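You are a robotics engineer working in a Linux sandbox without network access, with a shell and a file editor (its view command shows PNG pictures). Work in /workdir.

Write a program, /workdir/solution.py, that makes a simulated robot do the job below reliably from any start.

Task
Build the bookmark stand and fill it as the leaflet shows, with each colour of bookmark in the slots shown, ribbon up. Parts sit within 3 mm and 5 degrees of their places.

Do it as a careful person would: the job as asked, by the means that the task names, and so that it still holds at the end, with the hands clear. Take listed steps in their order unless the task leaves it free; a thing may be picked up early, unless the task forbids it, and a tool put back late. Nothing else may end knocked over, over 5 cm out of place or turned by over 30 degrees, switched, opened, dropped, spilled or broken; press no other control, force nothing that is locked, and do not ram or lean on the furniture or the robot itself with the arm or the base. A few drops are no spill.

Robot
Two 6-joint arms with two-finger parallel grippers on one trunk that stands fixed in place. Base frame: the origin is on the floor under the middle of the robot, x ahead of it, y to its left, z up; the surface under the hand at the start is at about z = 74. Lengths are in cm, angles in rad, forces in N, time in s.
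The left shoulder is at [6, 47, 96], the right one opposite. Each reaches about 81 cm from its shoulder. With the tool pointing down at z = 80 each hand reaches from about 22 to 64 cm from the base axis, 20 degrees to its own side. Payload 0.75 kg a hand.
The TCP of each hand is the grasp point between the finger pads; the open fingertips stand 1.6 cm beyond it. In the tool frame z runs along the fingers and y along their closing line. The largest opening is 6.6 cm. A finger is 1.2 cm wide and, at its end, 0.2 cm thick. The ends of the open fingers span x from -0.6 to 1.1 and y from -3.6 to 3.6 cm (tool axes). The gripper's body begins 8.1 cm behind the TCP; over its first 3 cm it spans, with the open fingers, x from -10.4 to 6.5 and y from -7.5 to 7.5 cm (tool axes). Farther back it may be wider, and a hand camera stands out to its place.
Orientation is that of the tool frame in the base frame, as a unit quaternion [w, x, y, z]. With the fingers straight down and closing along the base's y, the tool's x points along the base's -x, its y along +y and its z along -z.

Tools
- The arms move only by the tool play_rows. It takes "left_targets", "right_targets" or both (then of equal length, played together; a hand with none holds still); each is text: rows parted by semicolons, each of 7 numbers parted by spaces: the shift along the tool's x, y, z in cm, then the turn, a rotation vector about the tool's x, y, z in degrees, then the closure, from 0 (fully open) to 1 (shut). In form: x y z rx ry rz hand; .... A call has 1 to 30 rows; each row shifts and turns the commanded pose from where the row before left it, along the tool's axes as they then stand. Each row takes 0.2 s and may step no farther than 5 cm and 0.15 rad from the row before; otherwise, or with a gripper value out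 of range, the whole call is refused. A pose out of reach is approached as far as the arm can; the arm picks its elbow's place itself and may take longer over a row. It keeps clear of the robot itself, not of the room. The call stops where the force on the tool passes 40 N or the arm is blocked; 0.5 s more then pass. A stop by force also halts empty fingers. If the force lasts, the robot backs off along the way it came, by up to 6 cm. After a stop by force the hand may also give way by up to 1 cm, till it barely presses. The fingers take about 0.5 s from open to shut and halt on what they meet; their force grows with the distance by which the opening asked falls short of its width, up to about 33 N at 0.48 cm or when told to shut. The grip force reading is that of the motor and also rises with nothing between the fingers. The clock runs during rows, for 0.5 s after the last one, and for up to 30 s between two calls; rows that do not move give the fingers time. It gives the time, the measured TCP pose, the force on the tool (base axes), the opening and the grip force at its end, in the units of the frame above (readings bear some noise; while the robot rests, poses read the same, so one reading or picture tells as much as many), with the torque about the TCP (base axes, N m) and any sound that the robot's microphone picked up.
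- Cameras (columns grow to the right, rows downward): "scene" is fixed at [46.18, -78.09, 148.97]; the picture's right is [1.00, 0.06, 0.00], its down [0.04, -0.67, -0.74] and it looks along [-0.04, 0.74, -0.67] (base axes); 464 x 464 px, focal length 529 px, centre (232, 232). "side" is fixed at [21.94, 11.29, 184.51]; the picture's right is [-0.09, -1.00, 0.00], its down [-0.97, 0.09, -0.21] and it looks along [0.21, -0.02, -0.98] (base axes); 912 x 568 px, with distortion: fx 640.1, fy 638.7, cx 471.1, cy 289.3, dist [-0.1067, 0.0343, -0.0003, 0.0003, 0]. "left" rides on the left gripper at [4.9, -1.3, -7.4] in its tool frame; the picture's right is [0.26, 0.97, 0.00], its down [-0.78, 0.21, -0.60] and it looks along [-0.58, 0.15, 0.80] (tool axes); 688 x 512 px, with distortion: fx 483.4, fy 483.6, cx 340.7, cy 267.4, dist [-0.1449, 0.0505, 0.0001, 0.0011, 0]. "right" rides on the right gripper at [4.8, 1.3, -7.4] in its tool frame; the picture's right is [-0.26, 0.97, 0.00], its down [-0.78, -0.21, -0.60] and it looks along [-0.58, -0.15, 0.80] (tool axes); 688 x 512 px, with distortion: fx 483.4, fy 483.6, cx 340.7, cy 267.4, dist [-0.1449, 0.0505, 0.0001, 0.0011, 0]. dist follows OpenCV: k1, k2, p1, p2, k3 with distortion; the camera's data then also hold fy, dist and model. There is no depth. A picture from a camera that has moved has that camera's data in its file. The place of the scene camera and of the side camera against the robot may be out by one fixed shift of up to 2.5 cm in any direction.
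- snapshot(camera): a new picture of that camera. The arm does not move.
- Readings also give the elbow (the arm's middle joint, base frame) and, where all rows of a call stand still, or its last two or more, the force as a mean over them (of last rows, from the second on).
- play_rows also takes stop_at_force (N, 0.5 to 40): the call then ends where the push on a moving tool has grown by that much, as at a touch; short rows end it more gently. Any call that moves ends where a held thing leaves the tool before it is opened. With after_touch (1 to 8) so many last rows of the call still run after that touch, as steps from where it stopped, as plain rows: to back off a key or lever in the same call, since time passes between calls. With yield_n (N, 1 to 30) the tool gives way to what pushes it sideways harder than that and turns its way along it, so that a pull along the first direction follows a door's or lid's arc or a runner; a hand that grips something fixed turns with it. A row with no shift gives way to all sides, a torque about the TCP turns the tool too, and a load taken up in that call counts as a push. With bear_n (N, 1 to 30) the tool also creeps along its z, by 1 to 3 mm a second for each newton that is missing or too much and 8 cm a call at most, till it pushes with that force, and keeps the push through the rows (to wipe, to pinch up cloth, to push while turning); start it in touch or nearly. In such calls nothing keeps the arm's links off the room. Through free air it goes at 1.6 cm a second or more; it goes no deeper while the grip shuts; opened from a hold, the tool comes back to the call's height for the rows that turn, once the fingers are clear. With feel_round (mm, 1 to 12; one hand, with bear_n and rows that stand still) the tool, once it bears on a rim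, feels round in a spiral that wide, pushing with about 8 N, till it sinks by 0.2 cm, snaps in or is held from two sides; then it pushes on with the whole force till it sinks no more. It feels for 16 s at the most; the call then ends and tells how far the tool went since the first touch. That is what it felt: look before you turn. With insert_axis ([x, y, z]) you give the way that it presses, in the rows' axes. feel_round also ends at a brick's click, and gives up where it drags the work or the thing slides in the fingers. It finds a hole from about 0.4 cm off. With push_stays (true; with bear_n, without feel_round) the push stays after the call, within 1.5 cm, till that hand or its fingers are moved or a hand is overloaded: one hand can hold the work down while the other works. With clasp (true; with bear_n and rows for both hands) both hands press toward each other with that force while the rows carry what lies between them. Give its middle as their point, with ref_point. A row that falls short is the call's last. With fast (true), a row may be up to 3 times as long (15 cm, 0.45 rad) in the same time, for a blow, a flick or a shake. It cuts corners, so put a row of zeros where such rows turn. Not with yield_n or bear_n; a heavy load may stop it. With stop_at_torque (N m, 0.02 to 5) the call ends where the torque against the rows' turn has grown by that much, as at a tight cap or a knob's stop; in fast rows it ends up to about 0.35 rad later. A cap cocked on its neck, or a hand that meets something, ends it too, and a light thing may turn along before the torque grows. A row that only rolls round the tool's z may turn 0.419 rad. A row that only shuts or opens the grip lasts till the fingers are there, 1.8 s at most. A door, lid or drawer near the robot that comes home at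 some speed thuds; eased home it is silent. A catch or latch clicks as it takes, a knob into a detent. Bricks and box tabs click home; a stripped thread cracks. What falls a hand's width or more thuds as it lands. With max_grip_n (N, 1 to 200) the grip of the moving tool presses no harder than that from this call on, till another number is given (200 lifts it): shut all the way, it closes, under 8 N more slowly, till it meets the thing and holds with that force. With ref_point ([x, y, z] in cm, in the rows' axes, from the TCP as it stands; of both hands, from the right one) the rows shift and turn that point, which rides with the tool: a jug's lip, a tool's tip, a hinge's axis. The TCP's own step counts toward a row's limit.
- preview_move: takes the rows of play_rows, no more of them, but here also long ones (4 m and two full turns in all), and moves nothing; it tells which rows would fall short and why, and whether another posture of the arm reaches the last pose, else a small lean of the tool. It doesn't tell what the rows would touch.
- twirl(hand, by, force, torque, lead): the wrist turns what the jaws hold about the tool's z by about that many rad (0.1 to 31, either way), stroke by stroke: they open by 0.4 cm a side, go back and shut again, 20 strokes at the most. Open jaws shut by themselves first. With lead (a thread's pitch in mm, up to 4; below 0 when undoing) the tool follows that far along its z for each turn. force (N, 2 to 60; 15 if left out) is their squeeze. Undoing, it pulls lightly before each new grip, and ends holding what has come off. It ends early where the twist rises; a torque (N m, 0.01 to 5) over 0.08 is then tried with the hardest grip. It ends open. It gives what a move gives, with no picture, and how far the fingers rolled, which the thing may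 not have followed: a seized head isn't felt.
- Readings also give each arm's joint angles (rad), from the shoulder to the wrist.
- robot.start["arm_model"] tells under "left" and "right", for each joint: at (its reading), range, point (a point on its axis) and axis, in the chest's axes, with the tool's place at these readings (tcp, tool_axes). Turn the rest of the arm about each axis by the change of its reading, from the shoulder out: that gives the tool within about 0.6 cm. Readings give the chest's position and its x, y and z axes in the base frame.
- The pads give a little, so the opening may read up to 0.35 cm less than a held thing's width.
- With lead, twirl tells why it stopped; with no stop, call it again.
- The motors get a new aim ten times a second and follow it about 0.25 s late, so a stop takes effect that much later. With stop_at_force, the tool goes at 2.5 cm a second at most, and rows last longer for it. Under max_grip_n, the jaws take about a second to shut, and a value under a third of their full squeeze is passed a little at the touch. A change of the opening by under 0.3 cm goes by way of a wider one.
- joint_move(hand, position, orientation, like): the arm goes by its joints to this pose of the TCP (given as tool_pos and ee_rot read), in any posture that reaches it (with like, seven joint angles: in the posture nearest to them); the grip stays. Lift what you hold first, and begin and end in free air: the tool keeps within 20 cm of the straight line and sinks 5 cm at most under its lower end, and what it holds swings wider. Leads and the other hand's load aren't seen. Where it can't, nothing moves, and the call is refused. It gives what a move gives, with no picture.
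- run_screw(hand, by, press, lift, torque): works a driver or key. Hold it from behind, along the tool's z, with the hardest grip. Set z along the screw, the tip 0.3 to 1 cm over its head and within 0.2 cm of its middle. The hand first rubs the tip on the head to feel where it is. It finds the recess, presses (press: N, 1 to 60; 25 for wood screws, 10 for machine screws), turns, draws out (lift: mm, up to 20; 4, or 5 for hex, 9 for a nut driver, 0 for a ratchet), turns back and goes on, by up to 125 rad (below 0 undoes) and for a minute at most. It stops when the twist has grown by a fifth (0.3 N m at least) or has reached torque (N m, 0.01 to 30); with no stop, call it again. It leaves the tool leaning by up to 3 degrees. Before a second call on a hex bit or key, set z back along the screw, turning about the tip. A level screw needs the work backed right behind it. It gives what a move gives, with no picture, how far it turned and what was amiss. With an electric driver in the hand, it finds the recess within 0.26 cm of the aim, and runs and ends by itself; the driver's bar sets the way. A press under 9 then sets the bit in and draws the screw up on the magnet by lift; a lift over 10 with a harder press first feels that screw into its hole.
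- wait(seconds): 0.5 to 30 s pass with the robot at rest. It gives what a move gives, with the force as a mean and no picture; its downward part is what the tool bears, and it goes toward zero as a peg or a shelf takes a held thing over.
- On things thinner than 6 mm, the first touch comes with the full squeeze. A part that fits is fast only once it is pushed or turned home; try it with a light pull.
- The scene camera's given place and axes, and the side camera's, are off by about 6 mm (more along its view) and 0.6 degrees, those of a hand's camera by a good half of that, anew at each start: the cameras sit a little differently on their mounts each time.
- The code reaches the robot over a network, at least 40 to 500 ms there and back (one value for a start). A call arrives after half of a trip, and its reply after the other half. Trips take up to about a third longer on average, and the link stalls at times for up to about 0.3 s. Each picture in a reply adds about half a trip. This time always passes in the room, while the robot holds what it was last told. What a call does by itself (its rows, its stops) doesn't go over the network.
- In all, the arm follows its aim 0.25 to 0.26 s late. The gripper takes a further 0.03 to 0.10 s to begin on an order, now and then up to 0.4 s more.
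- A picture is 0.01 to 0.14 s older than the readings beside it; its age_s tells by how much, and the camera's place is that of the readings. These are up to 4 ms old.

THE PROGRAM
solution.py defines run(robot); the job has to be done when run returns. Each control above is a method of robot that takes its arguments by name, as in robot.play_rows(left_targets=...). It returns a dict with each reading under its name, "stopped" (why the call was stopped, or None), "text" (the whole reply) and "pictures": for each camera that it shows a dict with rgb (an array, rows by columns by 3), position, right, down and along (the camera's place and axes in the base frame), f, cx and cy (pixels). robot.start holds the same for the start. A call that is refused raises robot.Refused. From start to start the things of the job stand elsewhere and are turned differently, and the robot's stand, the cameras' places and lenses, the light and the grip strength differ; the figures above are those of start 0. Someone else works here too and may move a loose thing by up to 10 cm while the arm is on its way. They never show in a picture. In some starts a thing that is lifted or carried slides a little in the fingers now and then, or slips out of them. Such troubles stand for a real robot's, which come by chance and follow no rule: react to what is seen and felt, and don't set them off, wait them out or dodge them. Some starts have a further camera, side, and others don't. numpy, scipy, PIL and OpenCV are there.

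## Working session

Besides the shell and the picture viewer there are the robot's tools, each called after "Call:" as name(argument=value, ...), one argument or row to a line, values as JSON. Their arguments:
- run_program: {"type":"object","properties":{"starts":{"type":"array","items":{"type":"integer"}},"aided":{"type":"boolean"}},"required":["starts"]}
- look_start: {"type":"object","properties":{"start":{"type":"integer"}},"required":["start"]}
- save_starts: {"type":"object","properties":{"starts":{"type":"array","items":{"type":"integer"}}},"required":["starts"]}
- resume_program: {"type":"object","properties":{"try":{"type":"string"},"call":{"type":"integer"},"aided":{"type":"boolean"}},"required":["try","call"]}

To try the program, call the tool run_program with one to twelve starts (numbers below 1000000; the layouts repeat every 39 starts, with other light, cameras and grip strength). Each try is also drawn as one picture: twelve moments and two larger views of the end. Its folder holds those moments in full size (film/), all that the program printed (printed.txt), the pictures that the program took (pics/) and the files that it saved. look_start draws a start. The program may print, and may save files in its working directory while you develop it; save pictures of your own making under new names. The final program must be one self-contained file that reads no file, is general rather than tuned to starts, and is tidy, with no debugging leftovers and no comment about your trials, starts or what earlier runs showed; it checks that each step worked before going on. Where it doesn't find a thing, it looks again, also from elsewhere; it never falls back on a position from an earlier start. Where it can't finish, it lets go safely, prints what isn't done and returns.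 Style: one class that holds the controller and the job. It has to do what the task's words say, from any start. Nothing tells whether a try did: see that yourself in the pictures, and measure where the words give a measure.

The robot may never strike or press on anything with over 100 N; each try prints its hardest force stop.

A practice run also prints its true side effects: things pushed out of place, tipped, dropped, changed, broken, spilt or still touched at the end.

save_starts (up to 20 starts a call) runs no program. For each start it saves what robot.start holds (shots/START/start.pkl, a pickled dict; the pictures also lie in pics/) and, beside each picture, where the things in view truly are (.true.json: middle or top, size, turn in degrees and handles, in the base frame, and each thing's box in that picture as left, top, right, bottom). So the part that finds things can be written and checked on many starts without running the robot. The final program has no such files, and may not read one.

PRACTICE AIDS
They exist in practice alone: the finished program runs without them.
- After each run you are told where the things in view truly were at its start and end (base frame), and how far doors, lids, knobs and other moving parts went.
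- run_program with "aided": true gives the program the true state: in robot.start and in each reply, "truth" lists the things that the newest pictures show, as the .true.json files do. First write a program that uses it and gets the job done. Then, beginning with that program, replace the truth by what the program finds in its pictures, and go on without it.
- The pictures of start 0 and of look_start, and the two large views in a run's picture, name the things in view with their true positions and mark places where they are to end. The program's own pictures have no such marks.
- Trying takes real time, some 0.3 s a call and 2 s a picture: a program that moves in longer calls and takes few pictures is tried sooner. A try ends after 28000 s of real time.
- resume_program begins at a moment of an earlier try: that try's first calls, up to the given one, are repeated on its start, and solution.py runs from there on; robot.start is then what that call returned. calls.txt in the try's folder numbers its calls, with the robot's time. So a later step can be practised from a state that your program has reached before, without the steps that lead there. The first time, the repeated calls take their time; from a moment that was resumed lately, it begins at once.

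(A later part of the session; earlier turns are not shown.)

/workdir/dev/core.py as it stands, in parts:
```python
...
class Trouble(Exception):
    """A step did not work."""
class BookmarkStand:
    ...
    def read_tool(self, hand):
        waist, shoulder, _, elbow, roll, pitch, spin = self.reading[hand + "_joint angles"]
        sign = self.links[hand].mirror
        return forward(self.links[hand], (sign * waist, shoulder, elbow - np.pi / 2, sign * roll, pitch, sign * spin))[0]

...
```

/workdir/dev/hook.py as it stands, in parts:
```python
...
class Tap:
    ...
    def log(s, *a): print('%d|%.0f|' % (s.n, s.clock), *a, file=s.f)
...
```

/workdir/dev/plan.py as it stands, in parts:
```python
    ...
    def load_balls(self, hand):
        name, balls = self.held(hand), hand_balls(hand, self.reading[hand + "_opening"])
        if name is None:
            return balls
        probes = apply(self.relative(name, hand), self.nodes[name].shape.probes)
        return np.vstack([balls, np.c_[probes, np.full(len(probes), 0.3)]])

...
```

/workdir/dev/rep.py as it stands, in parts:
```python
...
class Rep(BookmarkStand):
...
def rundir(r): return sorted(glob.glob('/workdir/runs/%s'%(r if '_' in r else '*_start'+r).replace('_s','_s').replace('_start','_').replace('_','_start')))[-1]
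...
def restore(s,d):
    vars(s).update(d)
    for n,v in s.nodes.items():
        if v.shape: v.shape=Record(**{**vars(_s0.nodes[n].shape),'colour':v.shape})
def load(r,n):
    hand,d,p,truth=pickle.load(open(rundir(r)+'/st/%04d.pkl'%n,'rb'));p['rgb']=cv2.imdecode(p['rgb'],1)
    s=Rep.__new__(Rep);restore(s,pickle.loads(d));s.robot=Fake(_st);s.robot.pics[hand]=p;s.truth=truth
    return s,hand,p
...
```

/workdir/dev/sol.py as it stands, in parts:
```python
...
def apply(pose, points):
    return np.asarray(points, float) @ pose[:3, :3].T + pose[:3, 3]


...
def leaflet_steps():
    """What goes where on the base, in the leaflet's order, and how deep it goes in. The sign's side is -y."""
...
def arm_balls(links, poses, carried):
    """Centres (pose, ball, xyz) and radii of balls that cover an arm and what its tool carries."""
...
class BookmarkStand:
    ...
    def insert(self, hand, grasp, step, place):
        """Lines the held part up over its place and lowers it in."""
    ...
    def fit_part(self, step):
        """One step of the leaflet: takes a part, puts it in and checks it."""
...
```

Call:
resume_program(
  try="011_start13",
  call=29,
)

```text
start 13: the program ran to its end; ended at 266 s after 243 calls; force stops 0; side effects: bs cheek1 is still touched; picture: runs/012_start13/film.png
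truly, at the start (base frame, cm): bookmark stand base middle [46.0, 9.8, 74.7], turned -105.0 degrees; stepped side middle [63.9, 49.7, 80.1], turned -90.0 degrees; stepped side middle [63.9, 35.3, 80.1], turned -90.0 degrees; slotted rail middle [34.7, 43.0, 75.1], turned 63.0 degrees; slotted rail middle [50.7, 42.5, 75.9], turned -90.0 degrees; pink sign middle [55.3, 42.5, 76.8], turned -90.0 degrees; blue back board middle [59.5, 42.5, 77.6], turned -90.0 degrees; green bookmark middle [59.1, -22.6, 82.7], turned -83.0 degrees; pink bookmark middle [50.8, -29.4, 82.7], turned -83.0 degrees; yellow bookmark middle [48.6, -12.1, 82.7], turned -83.0 degrees; blue bookmark middle [58.2, -16.9, 82.7], turned -83.0 degrees; yellow bookmark middle [59.8, -28.3, 82.7], turned -83.0 degrees; blue bookmark middle [50.2, -23.6, 82.7], turned -83.0 degrees; green bookmark middle [49.5, -17.8, 82.7], turned -83.0 degrees; pink bookmark middle [57.8, -11.1, 82.7], turned -83.0 degrees; wood parts board middle [54.5, 42.5, 75.9], turned -90.0 degrees
truly, at the end (base frame, cm): bookmark stand base middle [28.8, 12.3, 74.7], turned -88.0 degrees; stepped side middle [63.9, 49.7, 80.1], turned -90.0 degrees; stepped side middle [29.2, 0.8, 82.1], turned 2.0 degrees; slotted rail middle [34.7, 43.0, 75.1], turned 63.0 degrees; slotted rail middle [50.7, 42.5, 75.9], turned -90.0 degrees; pink sign middle [55.3, 42.5, 76.8], turned -90.0 degrees; blue back board middle [59.5, 42.5, 77.6], turned -90.0 degrees; green bookmark middle [59.1, -22.6, 82.7], turned -83.0 degrees; pink bookmark middle [50.8, -29.4, 82.7], turned -83.0 degrees; yellow bookmark middle [48.6, -12.1, 82.7], turned -83.0 degrees; blue bookmark middle [58.2, -16.9, 82.7], turned -83.0 degrees; yellow bookmark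 middle [59.8, -28.3, 82.7], turned -83.0 degrees; blue bookmark middle [50.2, -23.6, 82.7], turned -83.0 degrees; green bookmark middle [49.5, -17.8, 82.7], turned -83.0 degrees; pink bookmark middle [57.8, -11.1, 82.7], turned -83.0 degrees; bookmark holder middle [54.2, -20.2, 75.6], turned -83.0 degrees
inish()
    ~~~~~~~~^^
  File "solution.py", line 1545, in finish
    _f(s)
    ~~^^^
  File "solution.py", line 1447, in finish
    self.fit_part(step)
    ~~~~~~~~~~~~~^^^^^^
  File "solution.py", line 1345, in fit_part
    self.insert(hand, grasp, step, place)
    ~~~~~~~~~~~^^^^^^^^^^^^^^^^^^^^^^^^^^
  File "solution.py", line 1540, in insert
    raise Trouble('done')
<run_path>.Trouble: done
```

```bash
cd /workdir && ls runs | tail -2; dev/lg 012_13 " T \|TEXT"; python3 -c "
import pickle,glob,sys;sys.path.insert(0,'dev')
o=pickle.load(open(sorted(glob.glob('runs/*/out.pkl'))[-1],'rb'))[0]
o.sort(key=lambda x:x[1]);print(' '.join('%.1f%s'%(g,'X' if 'other arm' in t else '') for T,g,t in o));print(o[0][2],'\n',o[-1][2])"
```

```text
011_start13
012_start13
19 TEXT stopped in row 2 (left hand): it sank and bears again, or is held from two sides; the commanded pose is now the measured one ['the left tool went since the first touch: [-.07, -.1, -1.07]', 'stopped in row 2 (left hand): it sank and bears again, or is 
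22 T [.02 .21] [-.14 .15 1.05] FEEL [-.16 .13 -.05] 6s base [-.46 -.09 -.8] grip [-.39 .18]
26 T [-.08 -.12] [.01 0. .5] [.01 0. .5] 0s base [-.46 -.1 .12] grip [-.05 .07]
31 T [-.13 .04] [0. -.09 .86] OWN [-.39 -.21 .37] 5s base [-.15 -.56 .2] grip [-.13 -.38]
35 T [-.22 .09] [-.03 .02 .7] [-.03 .02 .7] 0s base [-.54 -.26 -.07] grip [-.09 .14]
39 T [-.31 .01] [-.08 0. .76] [-.08 0. .76] 0s base [-.7 -.16 .07] grip [.12 -.13]
44 T [.12 .02] [.03 -.05 .87] OWN [.17 .52 .02] 5s base [-.9 -.06 1.07] grip [.29 -.42]
48 T [-.11 .11] [-0. .09 .61] [-0. .09 .61] 0s base [-.75 -.22 -.01] grip [-.02 .1]
52 T [-.05 -.07] [-.09 -.02 .46] [-.09 -.02 .46] 0s base [-.68 -.16 .15] grip [.29 -0.]
57 T [-.02 .18] [.15 .37 .95] OWN [-.13 .53 .22] 5s base [-.96 -.11 .41] grip [-.31 -2.66]
61 T [-.14 .27] [.1 -.11 .55] [.1 -.11 .55] 0s base [-.26 -.09 -.01] grip [.26 -.03]
65 T [-.14 -.2] [-.02 .08 .71] [-.02 .08 .71] 0s base [-.65 -.16 -.04] grip [.11 .11]
70 T [.12 -.16] [.17 -.09 .94] OWN [.28 -.35 .66] 6s base [.06 .13 .64] grip [-.52 -2.73]
73 TEXT stopped in row 2 (left hand): it sank and bears again, or is held from two sides; the commanded pose is now the measured one ['the left tool went since the first touch: [-.02, .02, -.86]', 'stopped in row 2 (left hand): it sank and bears again, or is h
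76 T [.09 .1] [.08 -.03 .82] FEEL [.19 -.11 -.02] 10s base [-.16 .06 -.05] grip [.23 .07]
81 T [.14 -.01] [.13 -.12 .94] OWN [-.13 -.22 .3] 6s base [.02 -.05 -.34] grip [.3 -.22]
86 T [.01 .02] [.06 .11 .81] OWN [.21 .53 .13] 6s base [-.86 .06 .49] grip [-.31 -.5]
89 TEXT stopped in row 2 (left hand): it sank and bears again, or is held from two sides; the commanded pose is now the measured one ['the left tool went since the first touch: [-.16, -.04, -.91]', 'stopped in row 2 (left hand): it sank and bears again, or is 
92 T [.04 .02] [.22 .12 .87] FEEL [.02 .02 -.06] 4s base [-.36 -0. -.09] grip [.16 -.22]
97 T [.14 -.15] [.25 -.03 .93] OWN [.09 .48 .05] 5s base [-.79 -.08 .14] grip [.29 -.25]
102 T [-.09 -.21] [.03 -.41 .96] OWN [.31 -.4 .91] 5s base [-.03 .01 -.03] grip [-.4 .2]
0.0 0.0 0.3 0.3 0.4 0.7 0.8 1.0 1.0 1.1 1.3 1.6 1.7 1.7 1.8 2.0 2.0 2.1 2.4 2.5 2.5 2.6 2.7 2.7 2.8 3.1 3.1 3.2 3.4 3.4 3.4 3.5 3.6 3.7 3.8 3.9 4.0 4.2 4.4 4.4 4.6 4.7 4.7 4.9 5.0 5.1 5.2 5.2 5.2 5.3 5.3 5.3 5.6 5.6 6.0 6.3 6.5 6.5 6.6 6.6 6.7 6.7 6.8 6.8 6.8 7.0 7.1 7.2 7.2 7.3 7.4 7.4 7.4 7.5 7.5 7.6 7.6 8.0 8.0 8.1 8.2 8.2 8.3 8.8 8.8 8.8 8.9 9.1 9.1 9.1 9.2 9.3 9.3 9.6 9.8 9.8 9.9 10.0 10.1 10.2 10.2 10.5 10.5 10.5 10.6 10.6 10.8 10.9 11.0 11.0 11.1 11.1 11.1 11.1 11.2 11.3 11.4 11.4 11.5 11.6 11.8 12.0 12.1 12.2 12.2 12.3 12.3 12.4 12.9 12.9 13.0 13.0 13.2 13.2 13.3 13.5 13.7 13.7 13.7
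every row is in reach 
 every row is in reach
```

```bash
cd /workdir/dev
cat > b6.py <<'EOF'
from rep import *
for r,n in(('011_13',78),('011_0',61)):
    s=Rep.__new__(Rep);restore(s,pickle.load(open(rundir(r)+'/st/step%d.state'%n,'rb')));s.loud=False
    def play(h,C,**k):
        C=np.array(C);c,r=arm_balls(s.links[h],C,s.load_balls(h));T=s.read_tool('left');o,q=arm_balls(s.links['left'],T[None],s.load_balls('left'))
        for i in range(min(14,len(C))):
            D=cdist(c[i],o[0])-r[:,None]-q;a,b=np.unravel_index(D.argmin(),D.shape);ax=lambda P:apply(P,[(0,0,-z) for z in range(21)]);E=cdist(ax(C[i]),ax(T))
            print(i+1,'%.1f'%D.min(),a,b,'axis %.1f'%E.min(),np.unravel_index(E.argmin(),E.shape),apply(inv(T),C[i][:3,3]))
        raise Trouble()
    s.play=play
    try: s.fit_part(leaflet_steps()[1])
    except Trouble: pass
EOF
OMP_NUM_THREADS=1 python3 b6.py; python3 rep.py 011_13:44 45 74 78
```

```text
1 6.8 17 19 axis 16.4 (0, 6) [  4.44 -15.74  -6.05]
2 5.9 17 19 axis 16.2 (0, 6) [  5.33 -15.28  -5.8 ]
3 4.1 17 19 axis 15.3 (0, 6) [  6.16 -13.95  -5.75]
4 1.7 17 19 axis 14.4 (0, 6) [  7.81 -12.13  -5.58]
5 -1.0 17 19 axis 13.2 (0, 6) [ 9.26 -9.46 -5.77]
6 -3.5 17 19 axis 12.1 (0, 6) [10.36 -6.32 -6.24]
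7 -4.8 17 19 axis 11.2 (5, 11) [11.   -2.89 -6.89]
8 -3.9 17 20 axis 10.1 (12, 19) [11.24  0.57 -7.62]
9 -5.2 17 20 axis 9.5 (14, 20) [11.09  3.86 -8.39]
10 -4.5 17 20 axis 9.7 (14, 20) [10.63  6.84 -9.15]
11 -6.4 17 21 axis 10.5 (13, 20) [ 9.97  9.38 -9.89]
12 -6.7 17 21 axis 11.4 (13, 20) [  9.26  11.42 -10.59]
13 -5.6 17 21 axis 12.3 (13, 20) [  8.64  12.94 -11.24]
14 -6.2 17 22 axis 13.0 (13, 20) [  8.33  13.88 -11.77]
1 7.6 17 20 axis 18.9 (0, 13) [ 17.49  -7.12 -12.83]
2 7.8 17 20 axis 19.0 (0, 14) [ 17.95  -6.33 -13.54]
3 8.2 17 20 axis 19.4 (0, 15) [ 18.75  -5.01 -14.6 ]
4 7.8 17 20 axis 19.7 (0, 15) [ 19.4  -3.2 -15.3]
5 6.1 17 21 axis 19.9 (0, 15) [ 19.85  -1.23 -14.88]
6 3.6 17 21 axis 19.4 (0, 14) [ 19.34   0.37 -13.57]
7 0.8 17 21 axis 17.6 (9, 20) [ 18.02   1.83 -11.84]
8 -1.8 17 21 axis 14.7 (12, 20) [16.07  2.64 -9.66]
9 -4.0 17 21 axis 11.3 (15, 20) [13.51  3.58 -8.  ]
10 -4.6 17 21 axis 8.1 (16, 20) [10.75  4.17 -6.68]
11 -5.1 17 20 axis 5.5 (16, 20) [ 8.13  4.48 -5.83]
12 -5.8 17 20 axis 3.8 (15, 20) [ 5.66  4.97 -6.59]
13 -5.3 17 20 axis 3.9 (14, 20) [ 5.31  6.2  -8.29]
14 -4.9 17 20 axis 4.7 (13, 20) [ 5.86  6.46 -9.18]
```

View /workdir/my/m.jpg

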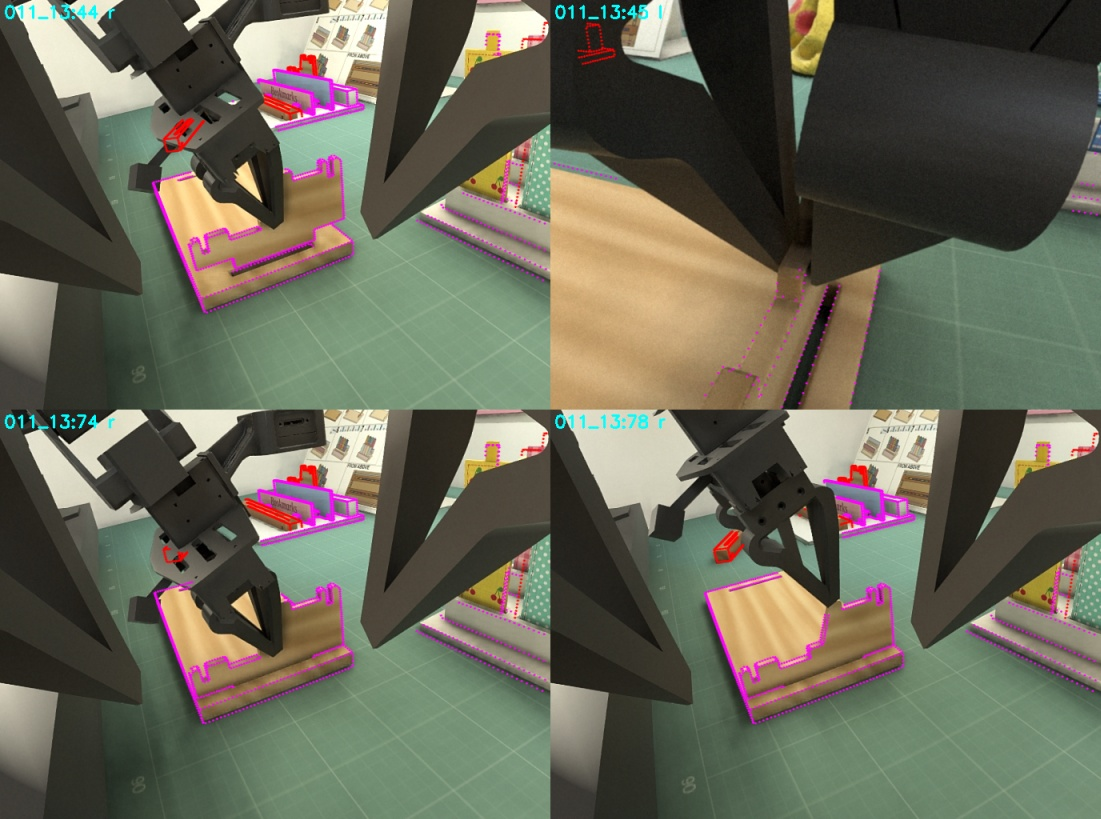

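```bash
cd /workdir; wc -l dev/*.py; ls runs
```

```text
    14 dev/a1.py
    24 dev/a10.py
    39 dev/a11.py
    14 dev/a12.py
    22 dev/a2.py
    14 dev/a3.py
    15 dev/a4.py
    19 dev/a5.py
    19 dev/a6.py
    15 dev/a7.py
    28 dev/a8.py
     9 dev/a9.py
   138 dev/arm.py
    14 dev/b1.py
    15 dev/b2.py
    17 dev/b3.py
    12 dev/b4.py
    10 dev/b5.py
    12 dev/b6.py
    28 dev/base0.py
    15 dev/build.py
   315 dev/core.py
    40 dev/dry.py
     3 dev/dsum.py
    56 dev/exp1.py
    40 dev/exp2.py
    16 dev/exp3.py
    37 dev/exp4.py
   101 dev/find.py
   125 dev/geo.py
    58 dev/hook.py
   282 dev/job.py
    24 dev/kin.py
   111 dev/parts.py
   112 dev/plan.py
    30 dev/rep.py
    25 dev/show.py
  1449 dev/sol.py
    81 dev/t0.py
    11 dev/truth.py
    34 dev/v0.py
   269 dev/vis.py
  3712 total
003_start2
004_start0
005_start0
006_start18
006_start57
007_start13
007_start18
007_start24
008_start13
008_start26
009_start13
010_start0
010_start13
011_start0
011_start13
012_start13
```

```bash
cd /workdir/dev; cat geo.py parts.py arm.py
```

```text
"""Builds the bookmark stand and fills it, guided by the two hand cameras."""
from itertools import product
from types import SimpleNamespace as Record

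import cv2
import numpy as np
from numpy.linalg import inv, norm
from scipy.spatial.distance import cdist
from scipy.spatial.transform import Rotation


# ---------------------------------------------------------------- poses

def frame(position=(0, 0, 0), rotation=None):
    pose = np.eye(4)
    pose[:3, 3] = position
    if rotation is not None:
        pose[:3, :3] = rotation
    return pose


def frames(positions, rotations):
    poses = np.tile(np.eye(4), (len(positions), 1, 1))
    poses[:, :3, 3], poses[:, :3, :3] = positions, rotations
    return poses


def raised(pose, height):
    return frame((0, 0, height)) @ pose


def turn(axis, degrees):
    return Rotation.from_euler(axis, degrees, degrees=True).as_matrix()


def flat(x, y, z, yaw=0.0):
    return frame((x, y, z), turn("z", yaw))


def yaw_of(pose):
    return np.degrees(np.arctan2(pose[1, 0], pose[0, 0]))


def wrap(degrees, period=360.0):
    return (degrees + period / 2) % period - period / 2


def apply(pose, points):
    return np.asarray(points, float) @ pose[:3, :3].T + pose[:3, 3]


def twist(vector):
    """The pose for a shift (cm) and a rotation vector (rad)."""
    return frame(vector[:3], cv2.Rodrigues(np.array(vector[3:], float))[0])


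def untwist(pose):
    return np.concatenate([pose[:3, 3], Rotation.from_matrix(pose[:3, :3]).as_rotvec()])


def skew(v):
    return np.array([[0, -v[2], v[1]], [v[2], 0, -v[0]], [-v[1], v[0], 0]])


def adjoint(pose):
    """Maps a small twist in the pose's own axes to the same motion in its parent's axes."""
    rotation = pose[:3, :3]
    return np.block([[rotation, skew(pose[:3, 3]) @ rotation], [np.zeros((3, 3)), rotation]])


def spread(x, y, z, about_x, about_y, about_z):
    """The covariance of a twist from its deviations in cm and degrees."""
    return np.diag(np.square([x, y, z, *np.radians([about_x, about_y, about_z])]))


# ---------------------------------------------------------------- shapes

def prism(outline, y0, y1):
    """Edges of an anticlockwise (x, z) outline drawn out along y: ends, face normals, convexity."""
    points = np.array([(x, 0.0, z) for x, z in outline])
    steps = np.roll(points, -1, 0) - points
    normals = np.stack([steps[:, 2], 0 * steps[:, 1], -steps[:, 0]], 1) / norm(steps, axis=1)[:, None]
    y = np.array([0.0, 1, 0])
    edges = []
    for i, (point, step, normal) in enumerate(zip(points, steps, normals)):
        edges.append((point + y0 * y, point + step + y0 * y, normal, -y, True))
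        edges.append((point + y1 * y, point + step + y1 * y, normal, y, True))
        edges.append((point + y0 * y, point + y1 * y, normal, normals[i - 1], step @ normals[i - 1] < 0))
    return edges


def block(x0, x1, y0, y1, z0, z1):
    return prism([(x0, z0), (x1, z0), (x1, z1), (x0, z1)], y0, y1)


def rim(x0, x1, y0, y1, z):
    """The edges round the mouth of a slot."""
    corners = np.array([(x0, y0, z), (x1, y0, z), (x1, y1, z), (x0, y1, z)], float)
    up = np.array([0.0, 0, 1])
    return [(a, b, up, np.cross(up, b - a) / norm(b - a), True) for a, b in zip(corners, np.roll(corners, -1, 0))]


def box_distance(points, low, high):
    """The distance from points to the nearest of some boxes; negative inside."""
    beyond = np.maximum(low - points[..., None, :], points[..., None, :] - high)
    return (norm(np.maximum(beyond, 0), axis=-1) + np.minimum(beyond.max(-1), 0)).min(-1)


def box_corners(low, high):
    return np.array([(x, y, z) for x in (low[0], high[0]) for y in (low[1], high[1]) for z in (low[2], high[2])])


def shape(edges, solids, colour, spacing=0.3):
    """Sample points along the edges, with boxes (x0, x1, y0, y1, z0, z1) that hide what is behind."""
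    rows = []
    for a, b, first, second, convex in edges:
        count = max(1, int(norm(b - a) / spacing))
        for part in (np.arange(count) + 0.5) / count:
            rows.append([*(a + part * (b - a)), *((b - a) / norm(b - a)), *first, *second, convex, count])
    rows = np.array(rows, float)
    solids = np.array(solids, float).reshape(-1, 3, 2)
    return Record(points=rows[:, :3], along=rows[:, 3:6], first=rows[:, 6:9], second=rows[:, 9:12],
                  convex=rows[:, 12] > 0, weight=np.clip(np.sqrt(12 / rows[:, 13]), 0.35, 1.5),
                  low=solids[..., 0], high=solids[..., 1], colour=colour,
                  probes=rows[np.unique(np.floor(rows[:, :3] / 2.2), axis=0, return_index=True)[1], :3])
from geo import *
#---
TABLE = 74.0
WIDEST = 6.6
FINGERTIP = np.array([0.3, 0, 1.6])
BASE_TOP = 1.4
SIDE_X = 11.2
SLOTS = (-7.65, -2.55, 2.55, 7.65)
SLOT_FLOOR = 0.4
HALF_TURN = flat(0, 0, 0, 180)


def leaflet_steps():
    """What goes where on the base, in the leaflet's order, and how deep it goes in. The sign's side is -y."""
    steps = [("right side", "side", flat(SIDE_X, 0, BASE_TOP, 90), 1.0),
             ("left side", "side", flat(-SIDE_X, 0, BASE_TOP, 90), 1.0),
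             ("back board", "back board", flat(0, 5.4, BASE_TOP + 3.2), 2.4),
             ("back rail", "rail", flat(0, 3.4, BASE_TOP + 4.0), 1.6),
             ("front rail", "rail", flat(0, -2.2, BASE_TOP + 0.8), 1.6),
             ("sign", "sign", flat(0, -5.4, BASE_TOP + 0.2), 2.2)]
    for row, rail, colours in (("front", steps[4], "green pink yellow blue"), ("back", steps[3], "yellow blue green pink")):
        steps += [(f"{colour} bookmark of the {row} row", colour, rail[2] @ frame((x, 0, SLOT_FLOOR)), 2.2 - SLOT_FLOOR)
                  for x, colour in zip(SLOTS, colours.split())]
    return [Record(label=label, kind=kind, pose=pose, depth=depth) for label, kind, pose, depth in steps]


def leading_points(name):
    """The two points of a part that have to find their way in."""
    x, z = {"side": (3.5, -1), "bookmark": (2.25, 0)}.get(name.split()[0], (SIDE_X, 0))
    return np.array([(-x, 0, z), (x, 0, z)])


def base_shape():
    edges = block(-12.8, 12.8, -6.5, 6.5, 0, BASE_TOP)
    solids = [(-10.86, 10.86, -6.5, 6.5, 0, BASE_TOP), (-12.8, 12.8, -6.5, -3.54, 0, BASE_TOP),
              (-12.8, 12.8, 3.54, 6.5, 0, BASE_TOP), (11.66, 12.8, -6.5, 6.5, 0, BASE_TOP),
              (-12.8, -11.66, -6.5, 6.5, 0, BASE_TOP)]
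    for x in (-SIDE_X, SIDE_X):
        edges += rim(x - 0.34, x + 0.34, -3.54, 3.54, BASE_TOP - 0.13)
    return shape(edges, solids, "pine")


def side_shape():
    def notch(middle, half, floor, top):
        return [(middle + half + 0.12, top), (middle + half, top - 0.12), (middle + half, floor),
                (middle - half, floor), (middle - half, top - 0.12), (middle - half - 0.12, top)]

    outline = [(-6.4, 0), (-3.5, 0), (-3.5, -1), (3.5, -1), (3.5, 0), (6.4, 0), (6.4, 5.3), (6.1, 5.6),
               *notch(5.4, 0.25, 4.2, 5.6), *notch(3.4, 1.25, 4.8, 5.6), (1.3, 5.6), (0.2, 2.4),
               *notch(-2.2, 1.25, 1.6, 2.4), *notch(-5.4, 0.25, 1.2, 2.4), (-6.1, 2.4), (-6.4, 2.1)]
    columns = [(-6.4, 6.4, 0, 1.2), (-3.5, 3.5, -1, 1.6), (-6.4, -5.65, 0, 2.25), (-5.15, -3.45, 0, 2.33),
               (-0.95, 6.4, 0, 2.33), (0.82, 6.4, 0, 4.2), (1.05, 5.15, 0, 4.8), (1.3, 2.15, 0, 5.53),
               (4.65, 5.15, 0, 5.53), (5.65, 6.4, 0, 5.35)]
    return shape(prism(outline, -0.3, 0.3), [(a, b, -0.3, 0.3, c, d) for a, b, c, d in columns], "ply", 0.2)


def notched(half, height, depth):
    """Edges and boxes of a cross piece with a notch for each side."""
    outline = [(-12.6, 0)]
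    for x in (-SIDE_X, SIDE_X):
        outline += [(x - 0.47, 0), (x - 0.35, 0.12), (x - 0.35, depth),
                    (x + 0.35, depth), (x + 0.35, 0.12), (x + 0.47, 0)]
    outline += [(12.6, 0), (12.6, height), (-12.6, height)]
    spans = [(-12.6, 12.6, depth), (-10.8, 10.8, 0), (11.6, 12.6, 0), (-12.6, -11.6, 0)]
    return prism(outline, -half, half), [(a, b, -half, half, z, height) for a, b, z in spans]


def rail_shape():
    edges, _ = notched(1.2, 2.2, 0.8)
    solids = notched(1.2, 2.0, 0.8)[1] + [(-12.6, 12.6, 0.33, 1.2, 0.8, 2.2), (-12.6, 12.6, -1.2, -0.33, 0.8, 2.2)]
    for x in SLOTS:
        edges += rim(x - 2.3, x + 2.3, -0.2, 0.2, 2.07)
    return shape(edges, solids, "orange")


def bookmark_shape(colour):
    edges = block(-2.25, 2.25, -0.15, 0.15, 0, 14) + block(-0.5, 0.5, -0.05, 0.05, 13.9, 15.4)
    return shape(edges, [(-2.25, 2.25, -0.15, 0.15, 0, 14), (-0.5, 0.5, -0.05, 0.05, 14, 15.4)], colour)


def blocks_shape(solids):
    return shape([edge for solid in solids for edge in block(*solid)], solids, "white", 0.4)


def rack_shape():
    clips = [(x - 1, x + 1, y + d - 0.3, y + d + 0.3, 0.8, 2.0)
             for x in (-7, 7) for y in (0.8, 5.0) for d in (-0.58, 0.58)]
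    return blocks_shape([(-14, 14, -11, 11, 0, 0.8), (-12.7, 12.7, 8.3, 10.5, 0.8, 3.8)] + clips)


def holder_shape():
    return blocks_shape([(-13, 13, -7.5, 7.5, 0, 1.0)]
                        + [(-11.8, 11.8, y - 0.8, y + 0.8, 1.0, 3.2) for y in (-4.5, 4.5)])


def finger_corners(opening, side):
    """The last 3 cm of a finger in the tool frame: four corners at its end, four farther up."""
    corners = np.array([(-0.21, 0, 1.6), (0.81, 0, 1.6), (0.81, 0.16, 1.6), (-0.21, 0.16, 1.6),
                        (-1.15, 0.25, -1.4), (1.45, 0.25, -1.4), (1.45, 1.38, -1.4), (-1.15, 1.38, -1.4)])
    return (corners + (0, opening / 2, 0)) * (1, side, 1)


def fingers_shape():
    """The outline of the open fingers as the hand's own camera sees it."""
    edges = []
    for side in (-1, 1):
        corners = finger_corners(WIDEST, side)
        inward, x, z = np.array([0.0, -side, 0]), np.array([1.0, 0, 0]), np.array([0.0, 0, 1])
        edges += [(corners[0], corners[1], inward, z, True), (corners[0], corners[4], inward, -x, True),
                  (corners[2], corners[6], x, -inward, True)]
    return shape(edges, [], "grey", 0.05)
from geo import *
#---
# ---------------------------------------------------------------- arm kinematics

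DOWN = np.diag([-1.0, 1, -1])
STRETCHED = turn("y", -90) @ DOWN
JOINT_LOW = np.array([-2.9, -1.7, -1.25, -2.0, 0.2, -2.95])
JOINT_HIGH = np.array([2.9, 1.2, 1.1, 2.0, 2.15, 2.95])


def arm_links(start, hand):
    """Shoulder and link lengths of an arm that yaws, pitches twice and ends in a roll-pitch-roll wrist."""
    model = start["arm_model"][hand]
    shoulder, elbow, wrist = np.array(model["point"])[[1, 3, 5]]
    upper = elbow - shoulder
    out = np.sign(upper[:2] @ (wrist - shoulder)[:2]) * norm(upper[:2])
    return Record(shoulder=shoulder + start["chest position"], upper=norm(upper), fore=norm(wrist - elbow),
                  hand=norm(model["tcp"] - wrist), crook=np.arctan2(out, upper[2]) - model["at"][1],
                  mirror=np.sign(model["axis"][0][2]))


def forward(links, angles):
    """The tool's pose, its Jacobian in tool axes, and the joints' places."""
    rotation, point, axes, points = np.eye(3), links.shoulder, [], []
    upper = links.upper * np.array([np.sin(links.crook), 0, np.cos(links.crook)])
    none = np.zeros(3)
    for axis, angle, link in zip((2, 1, 1, 0, 1, 0), angles,
                                 (none, upper, (links.fore, 0, 0), none, none, (links.hand, 0, 0))):
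        axes.append(rotation[:, axis])
        points.append(point)
        rotation = rotation @ cv2.Rodrigues(np.eye(3)[axis] * angle)[0]
        point = point + rotation @ link
    rotation, axes, points = rotation @ STRETCHED, np.array(axes), np.array(points)
    jacobian = np.hstack([np.cross(axes, point - points) @ rotation, axes @ rotation]).T
    return frame(point, rotation), jacobian, points


def tool_poses(links, angles):
    """The tool's poses for many sets of joint angles."""
    upper = Rotation.from_euler("ZY", angles[:, :2] + (0, links.crook))
    forearm = Rotation.from_euler("ZY", np.c_[angles[:, 0], angles[:, 1] + angles[:, 2]])
    hand = forearm * Rotation.from_euler("XYX", angles[:, 3:])
    return frames(links.shoulder + upper.apply((0, 0, links.upper)) + forearm.apply((links.fore, 0, 0))
                  + hand.apply((links.hand, 0, 0)), hand.as_matrix() @ STRETCHED)


def inverse(links, poses):
    """Joint angles (elbow up) for one pose or many; beyond reach the elbow comes out straight."""
    wrist = poses[..., :3, 3] - links.hand * poses[..., :3, 2] - links.shoulder
    bend = np.arccos(np.clip(((wrist ** 2).sum(-1) - links.upper ** 2 - links.fore ** 2)
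                             / (2 * links.upper * links.fore), -1, 1))
    lean = (np.arctan2(norm(wrist[..., :2], axis=-1), wrist[..., 2])
            - np.arctan2(links.fore * np.sin(bend), links.upper + links.fore * np.cos(bend)))
    heading = np.arctan2(wrist[..., 1], wrist[..., 0])
    forearm = Rotation.from_euler("ZY", np.stack([heading, lean + bend - np.pi / 2], -1)).inv().as_matrix()
    rest = forearm @ poses[..., :3, :3] @ STRETCHED.T
    return np.stack([heading, lean - links.crook, bend + links.crook - np.pi / 2,
                     np.arctan2(rest[..., 1, 0], -rest[..., 2, 0]), np.arccos(np.clip(rest[..., 0, 0], -1, 1)),
                     np.arctan2(rest[..., 0, 1], rest[..., 0, 2])], -1)


def joint_margin(links, poses):
    angles = inverse(links, poses)
    return np.minimum(angles - JOINT_LOW, JOINT_HIGH - angles).min(-1)


def joint_play(links, angles):
    """How far each motor's aim must lead its joint: against the arm's weight, and against friction."""
    pose, _, points = forward(links, angles)
    ahead = np.array([np.cos(angles[0]), np.sin(angles[0]), 0])
    elbow, wrist, hand = (np.array([points[2], points[3], apply(pose, (0, 0, -11))]) - links.shoulder) @ ahead
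    on_shoulder, on_elbow = elbow + wrist / 2 + hand, wrist / 2 + hand - 1.5 * elbow
    sag = np.array([0, -0.22 * on_shoulder, -0.2 * on_elbow, 0, 0, 0])
    friction = np.array([5, max(4, 0.13 * on_shoulder), 6, 1.5, 1.5, 4])
    return sag / 1000, friction / 1000


def facing(yaw, tilt=0.0):
    """Fingers down with the camera looking along yaw, then tipped forward."""
    return turn("z", yaw) @ turn("y", -tilt) @ DOWN


def grasps_of(name):
    """The ways to pinch a thing. With an offset, one fingertip goes into a slot and the other outside its wall."""
    def holds(point, width, opening, steepest, lean, cost=0.0, offset=(0, 0, 0), yaws=(0, 180)):
        for yaw, tilt in product(yaws, range(-steepest, steepest + 1, 5)):
            tool = frame(point, facing(yaw, tilt)) @ frame(-FINGERTIP)
            yield Record(name=name, point=np.array(point, float), tool=tool, taking=tool, width=width, opening=opening,
                         lean=lean, offset=np.array(offset, float), tilt=tilt, cost=cost + (tilt / 30) ** 2)

    ways = {"base": [holds((12.17 * end, 0, 0.65), 1.26, 2.1, 35, 0, 0, (0.16 * end, 0, 0), (-90, 90)) for end in (-1, 1)],
            "side": [holds((x, 0, z), 0.6, 2.4, 45, 12, cost) for x, z, cost in ((0.5, 1.2, 0), (2, 3.2, 0.3))],
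            "back": [holds((x, 0, 3.7), 0.4, 2.2, 35, 8, abs(x) / 3) for x in (-3, 0, 3)],
            "sign": [holds((x, 0, 2.3), 0.4, 1.8, 35, 8, abs(x) / 3) for x in (-3, 0, 3)],
            "rail": [holds((0, 0, 0.9), 2.4, 4.0, 35, 0)]
                    + [holds((x, y, 1.73), 1.0, 1.7, 5, 0, 1.5, (0, y / 3, 0)) for x in (-1.2, 1.2) for y in (-0.7, 0.7)],
            "bookmark": [holds((0, 0, 12.2), 0.3, 2.4, 35, 8)]}
    return [grasp for way in ways[name.split()[0]] for grasp in way]


def between(first, last, parts):
    """Poses on the straight way between two."""
    step = untwist(inv(first) @ last)
    return np.array([first @ twist(step * part) for part in parts])


def eased(length, speed):
    """Parts of a way, one for each row, that start and end gently."""
    count = int(1.3 * length / speed + 0.7 * np.sqrt(length)) + 1
    return np.sin(np.pi / 2 * np.arange(1, count + 1) / count) ** 2


def separation(first, last):
    """A length for the way between two poses, a turn counted at the length of the hand."""
    step = untwist(inv(first) @ last)
    return np.hypot(norm(step[:3]), 20 * norm(step[3:]))


def hand_balls(hand, opening):
    """Balls (x, y, z, radius) that cover a gripper, in its tool frame; the first eight are the fingers."""
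    finger = [(0.3, 0.25, 1.05, 0.55), (0.2, 0.55, -0.4, 0.95), (0.2, 1.0, -2.5, 1.6), (0.6, 1.3, -5.5, 2.6)]
    side = 1 if hand == "right" else -1
    return np.array([(x, sign * (opening / 2 + y), z, radius) for x, y, z, radius in finger for sign in (-1, 1)]
                    + [(0, y, -9.3, 2.3) for y in (-6.3, -3, 0, 3, 6.3)]
                    + [(5.5, 1.4 * side, -8.2, 1.5), (3.5, side, -10, 1.5), (0, 0, -13, 3.5), (0, 0, -17, 3.5),
                       (-8.8, 0, -12.2, 3.6), (-4.5, 0, -14, 2.2)])


def arm_balls(links, poses, carried):
    """Centres (pose, ball, xyz) and radii of balls that cover an arm and what its tool carries."""
    angles = inverse(links, poses)
    heading, lean = angles[:, 0], angles[:, 1] + links.crook
    elbow = links.shoulder + links.upper * np.stack(
        [np.cos(heading) * np.sin(lean), np.sin(heading) * np.sin(lean), np.cos(lean)], 1)
    wrist = poses[:, :3, 3] - links.hand * poses[:, :3, 2]
    forearm = wrist[:, None] + np.linspace(0, 1, 6)[:, None] * (elbow - wrist)[:, None]
    tool = carried[:, :3] @ poses[:, :3, :3].transpose(0, 2, 1) + poses[:, None, :3, 3]
    return np.concatenate([tool, forearm], 1), np.append(carried[:, 3], [5.0] * 6)
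```

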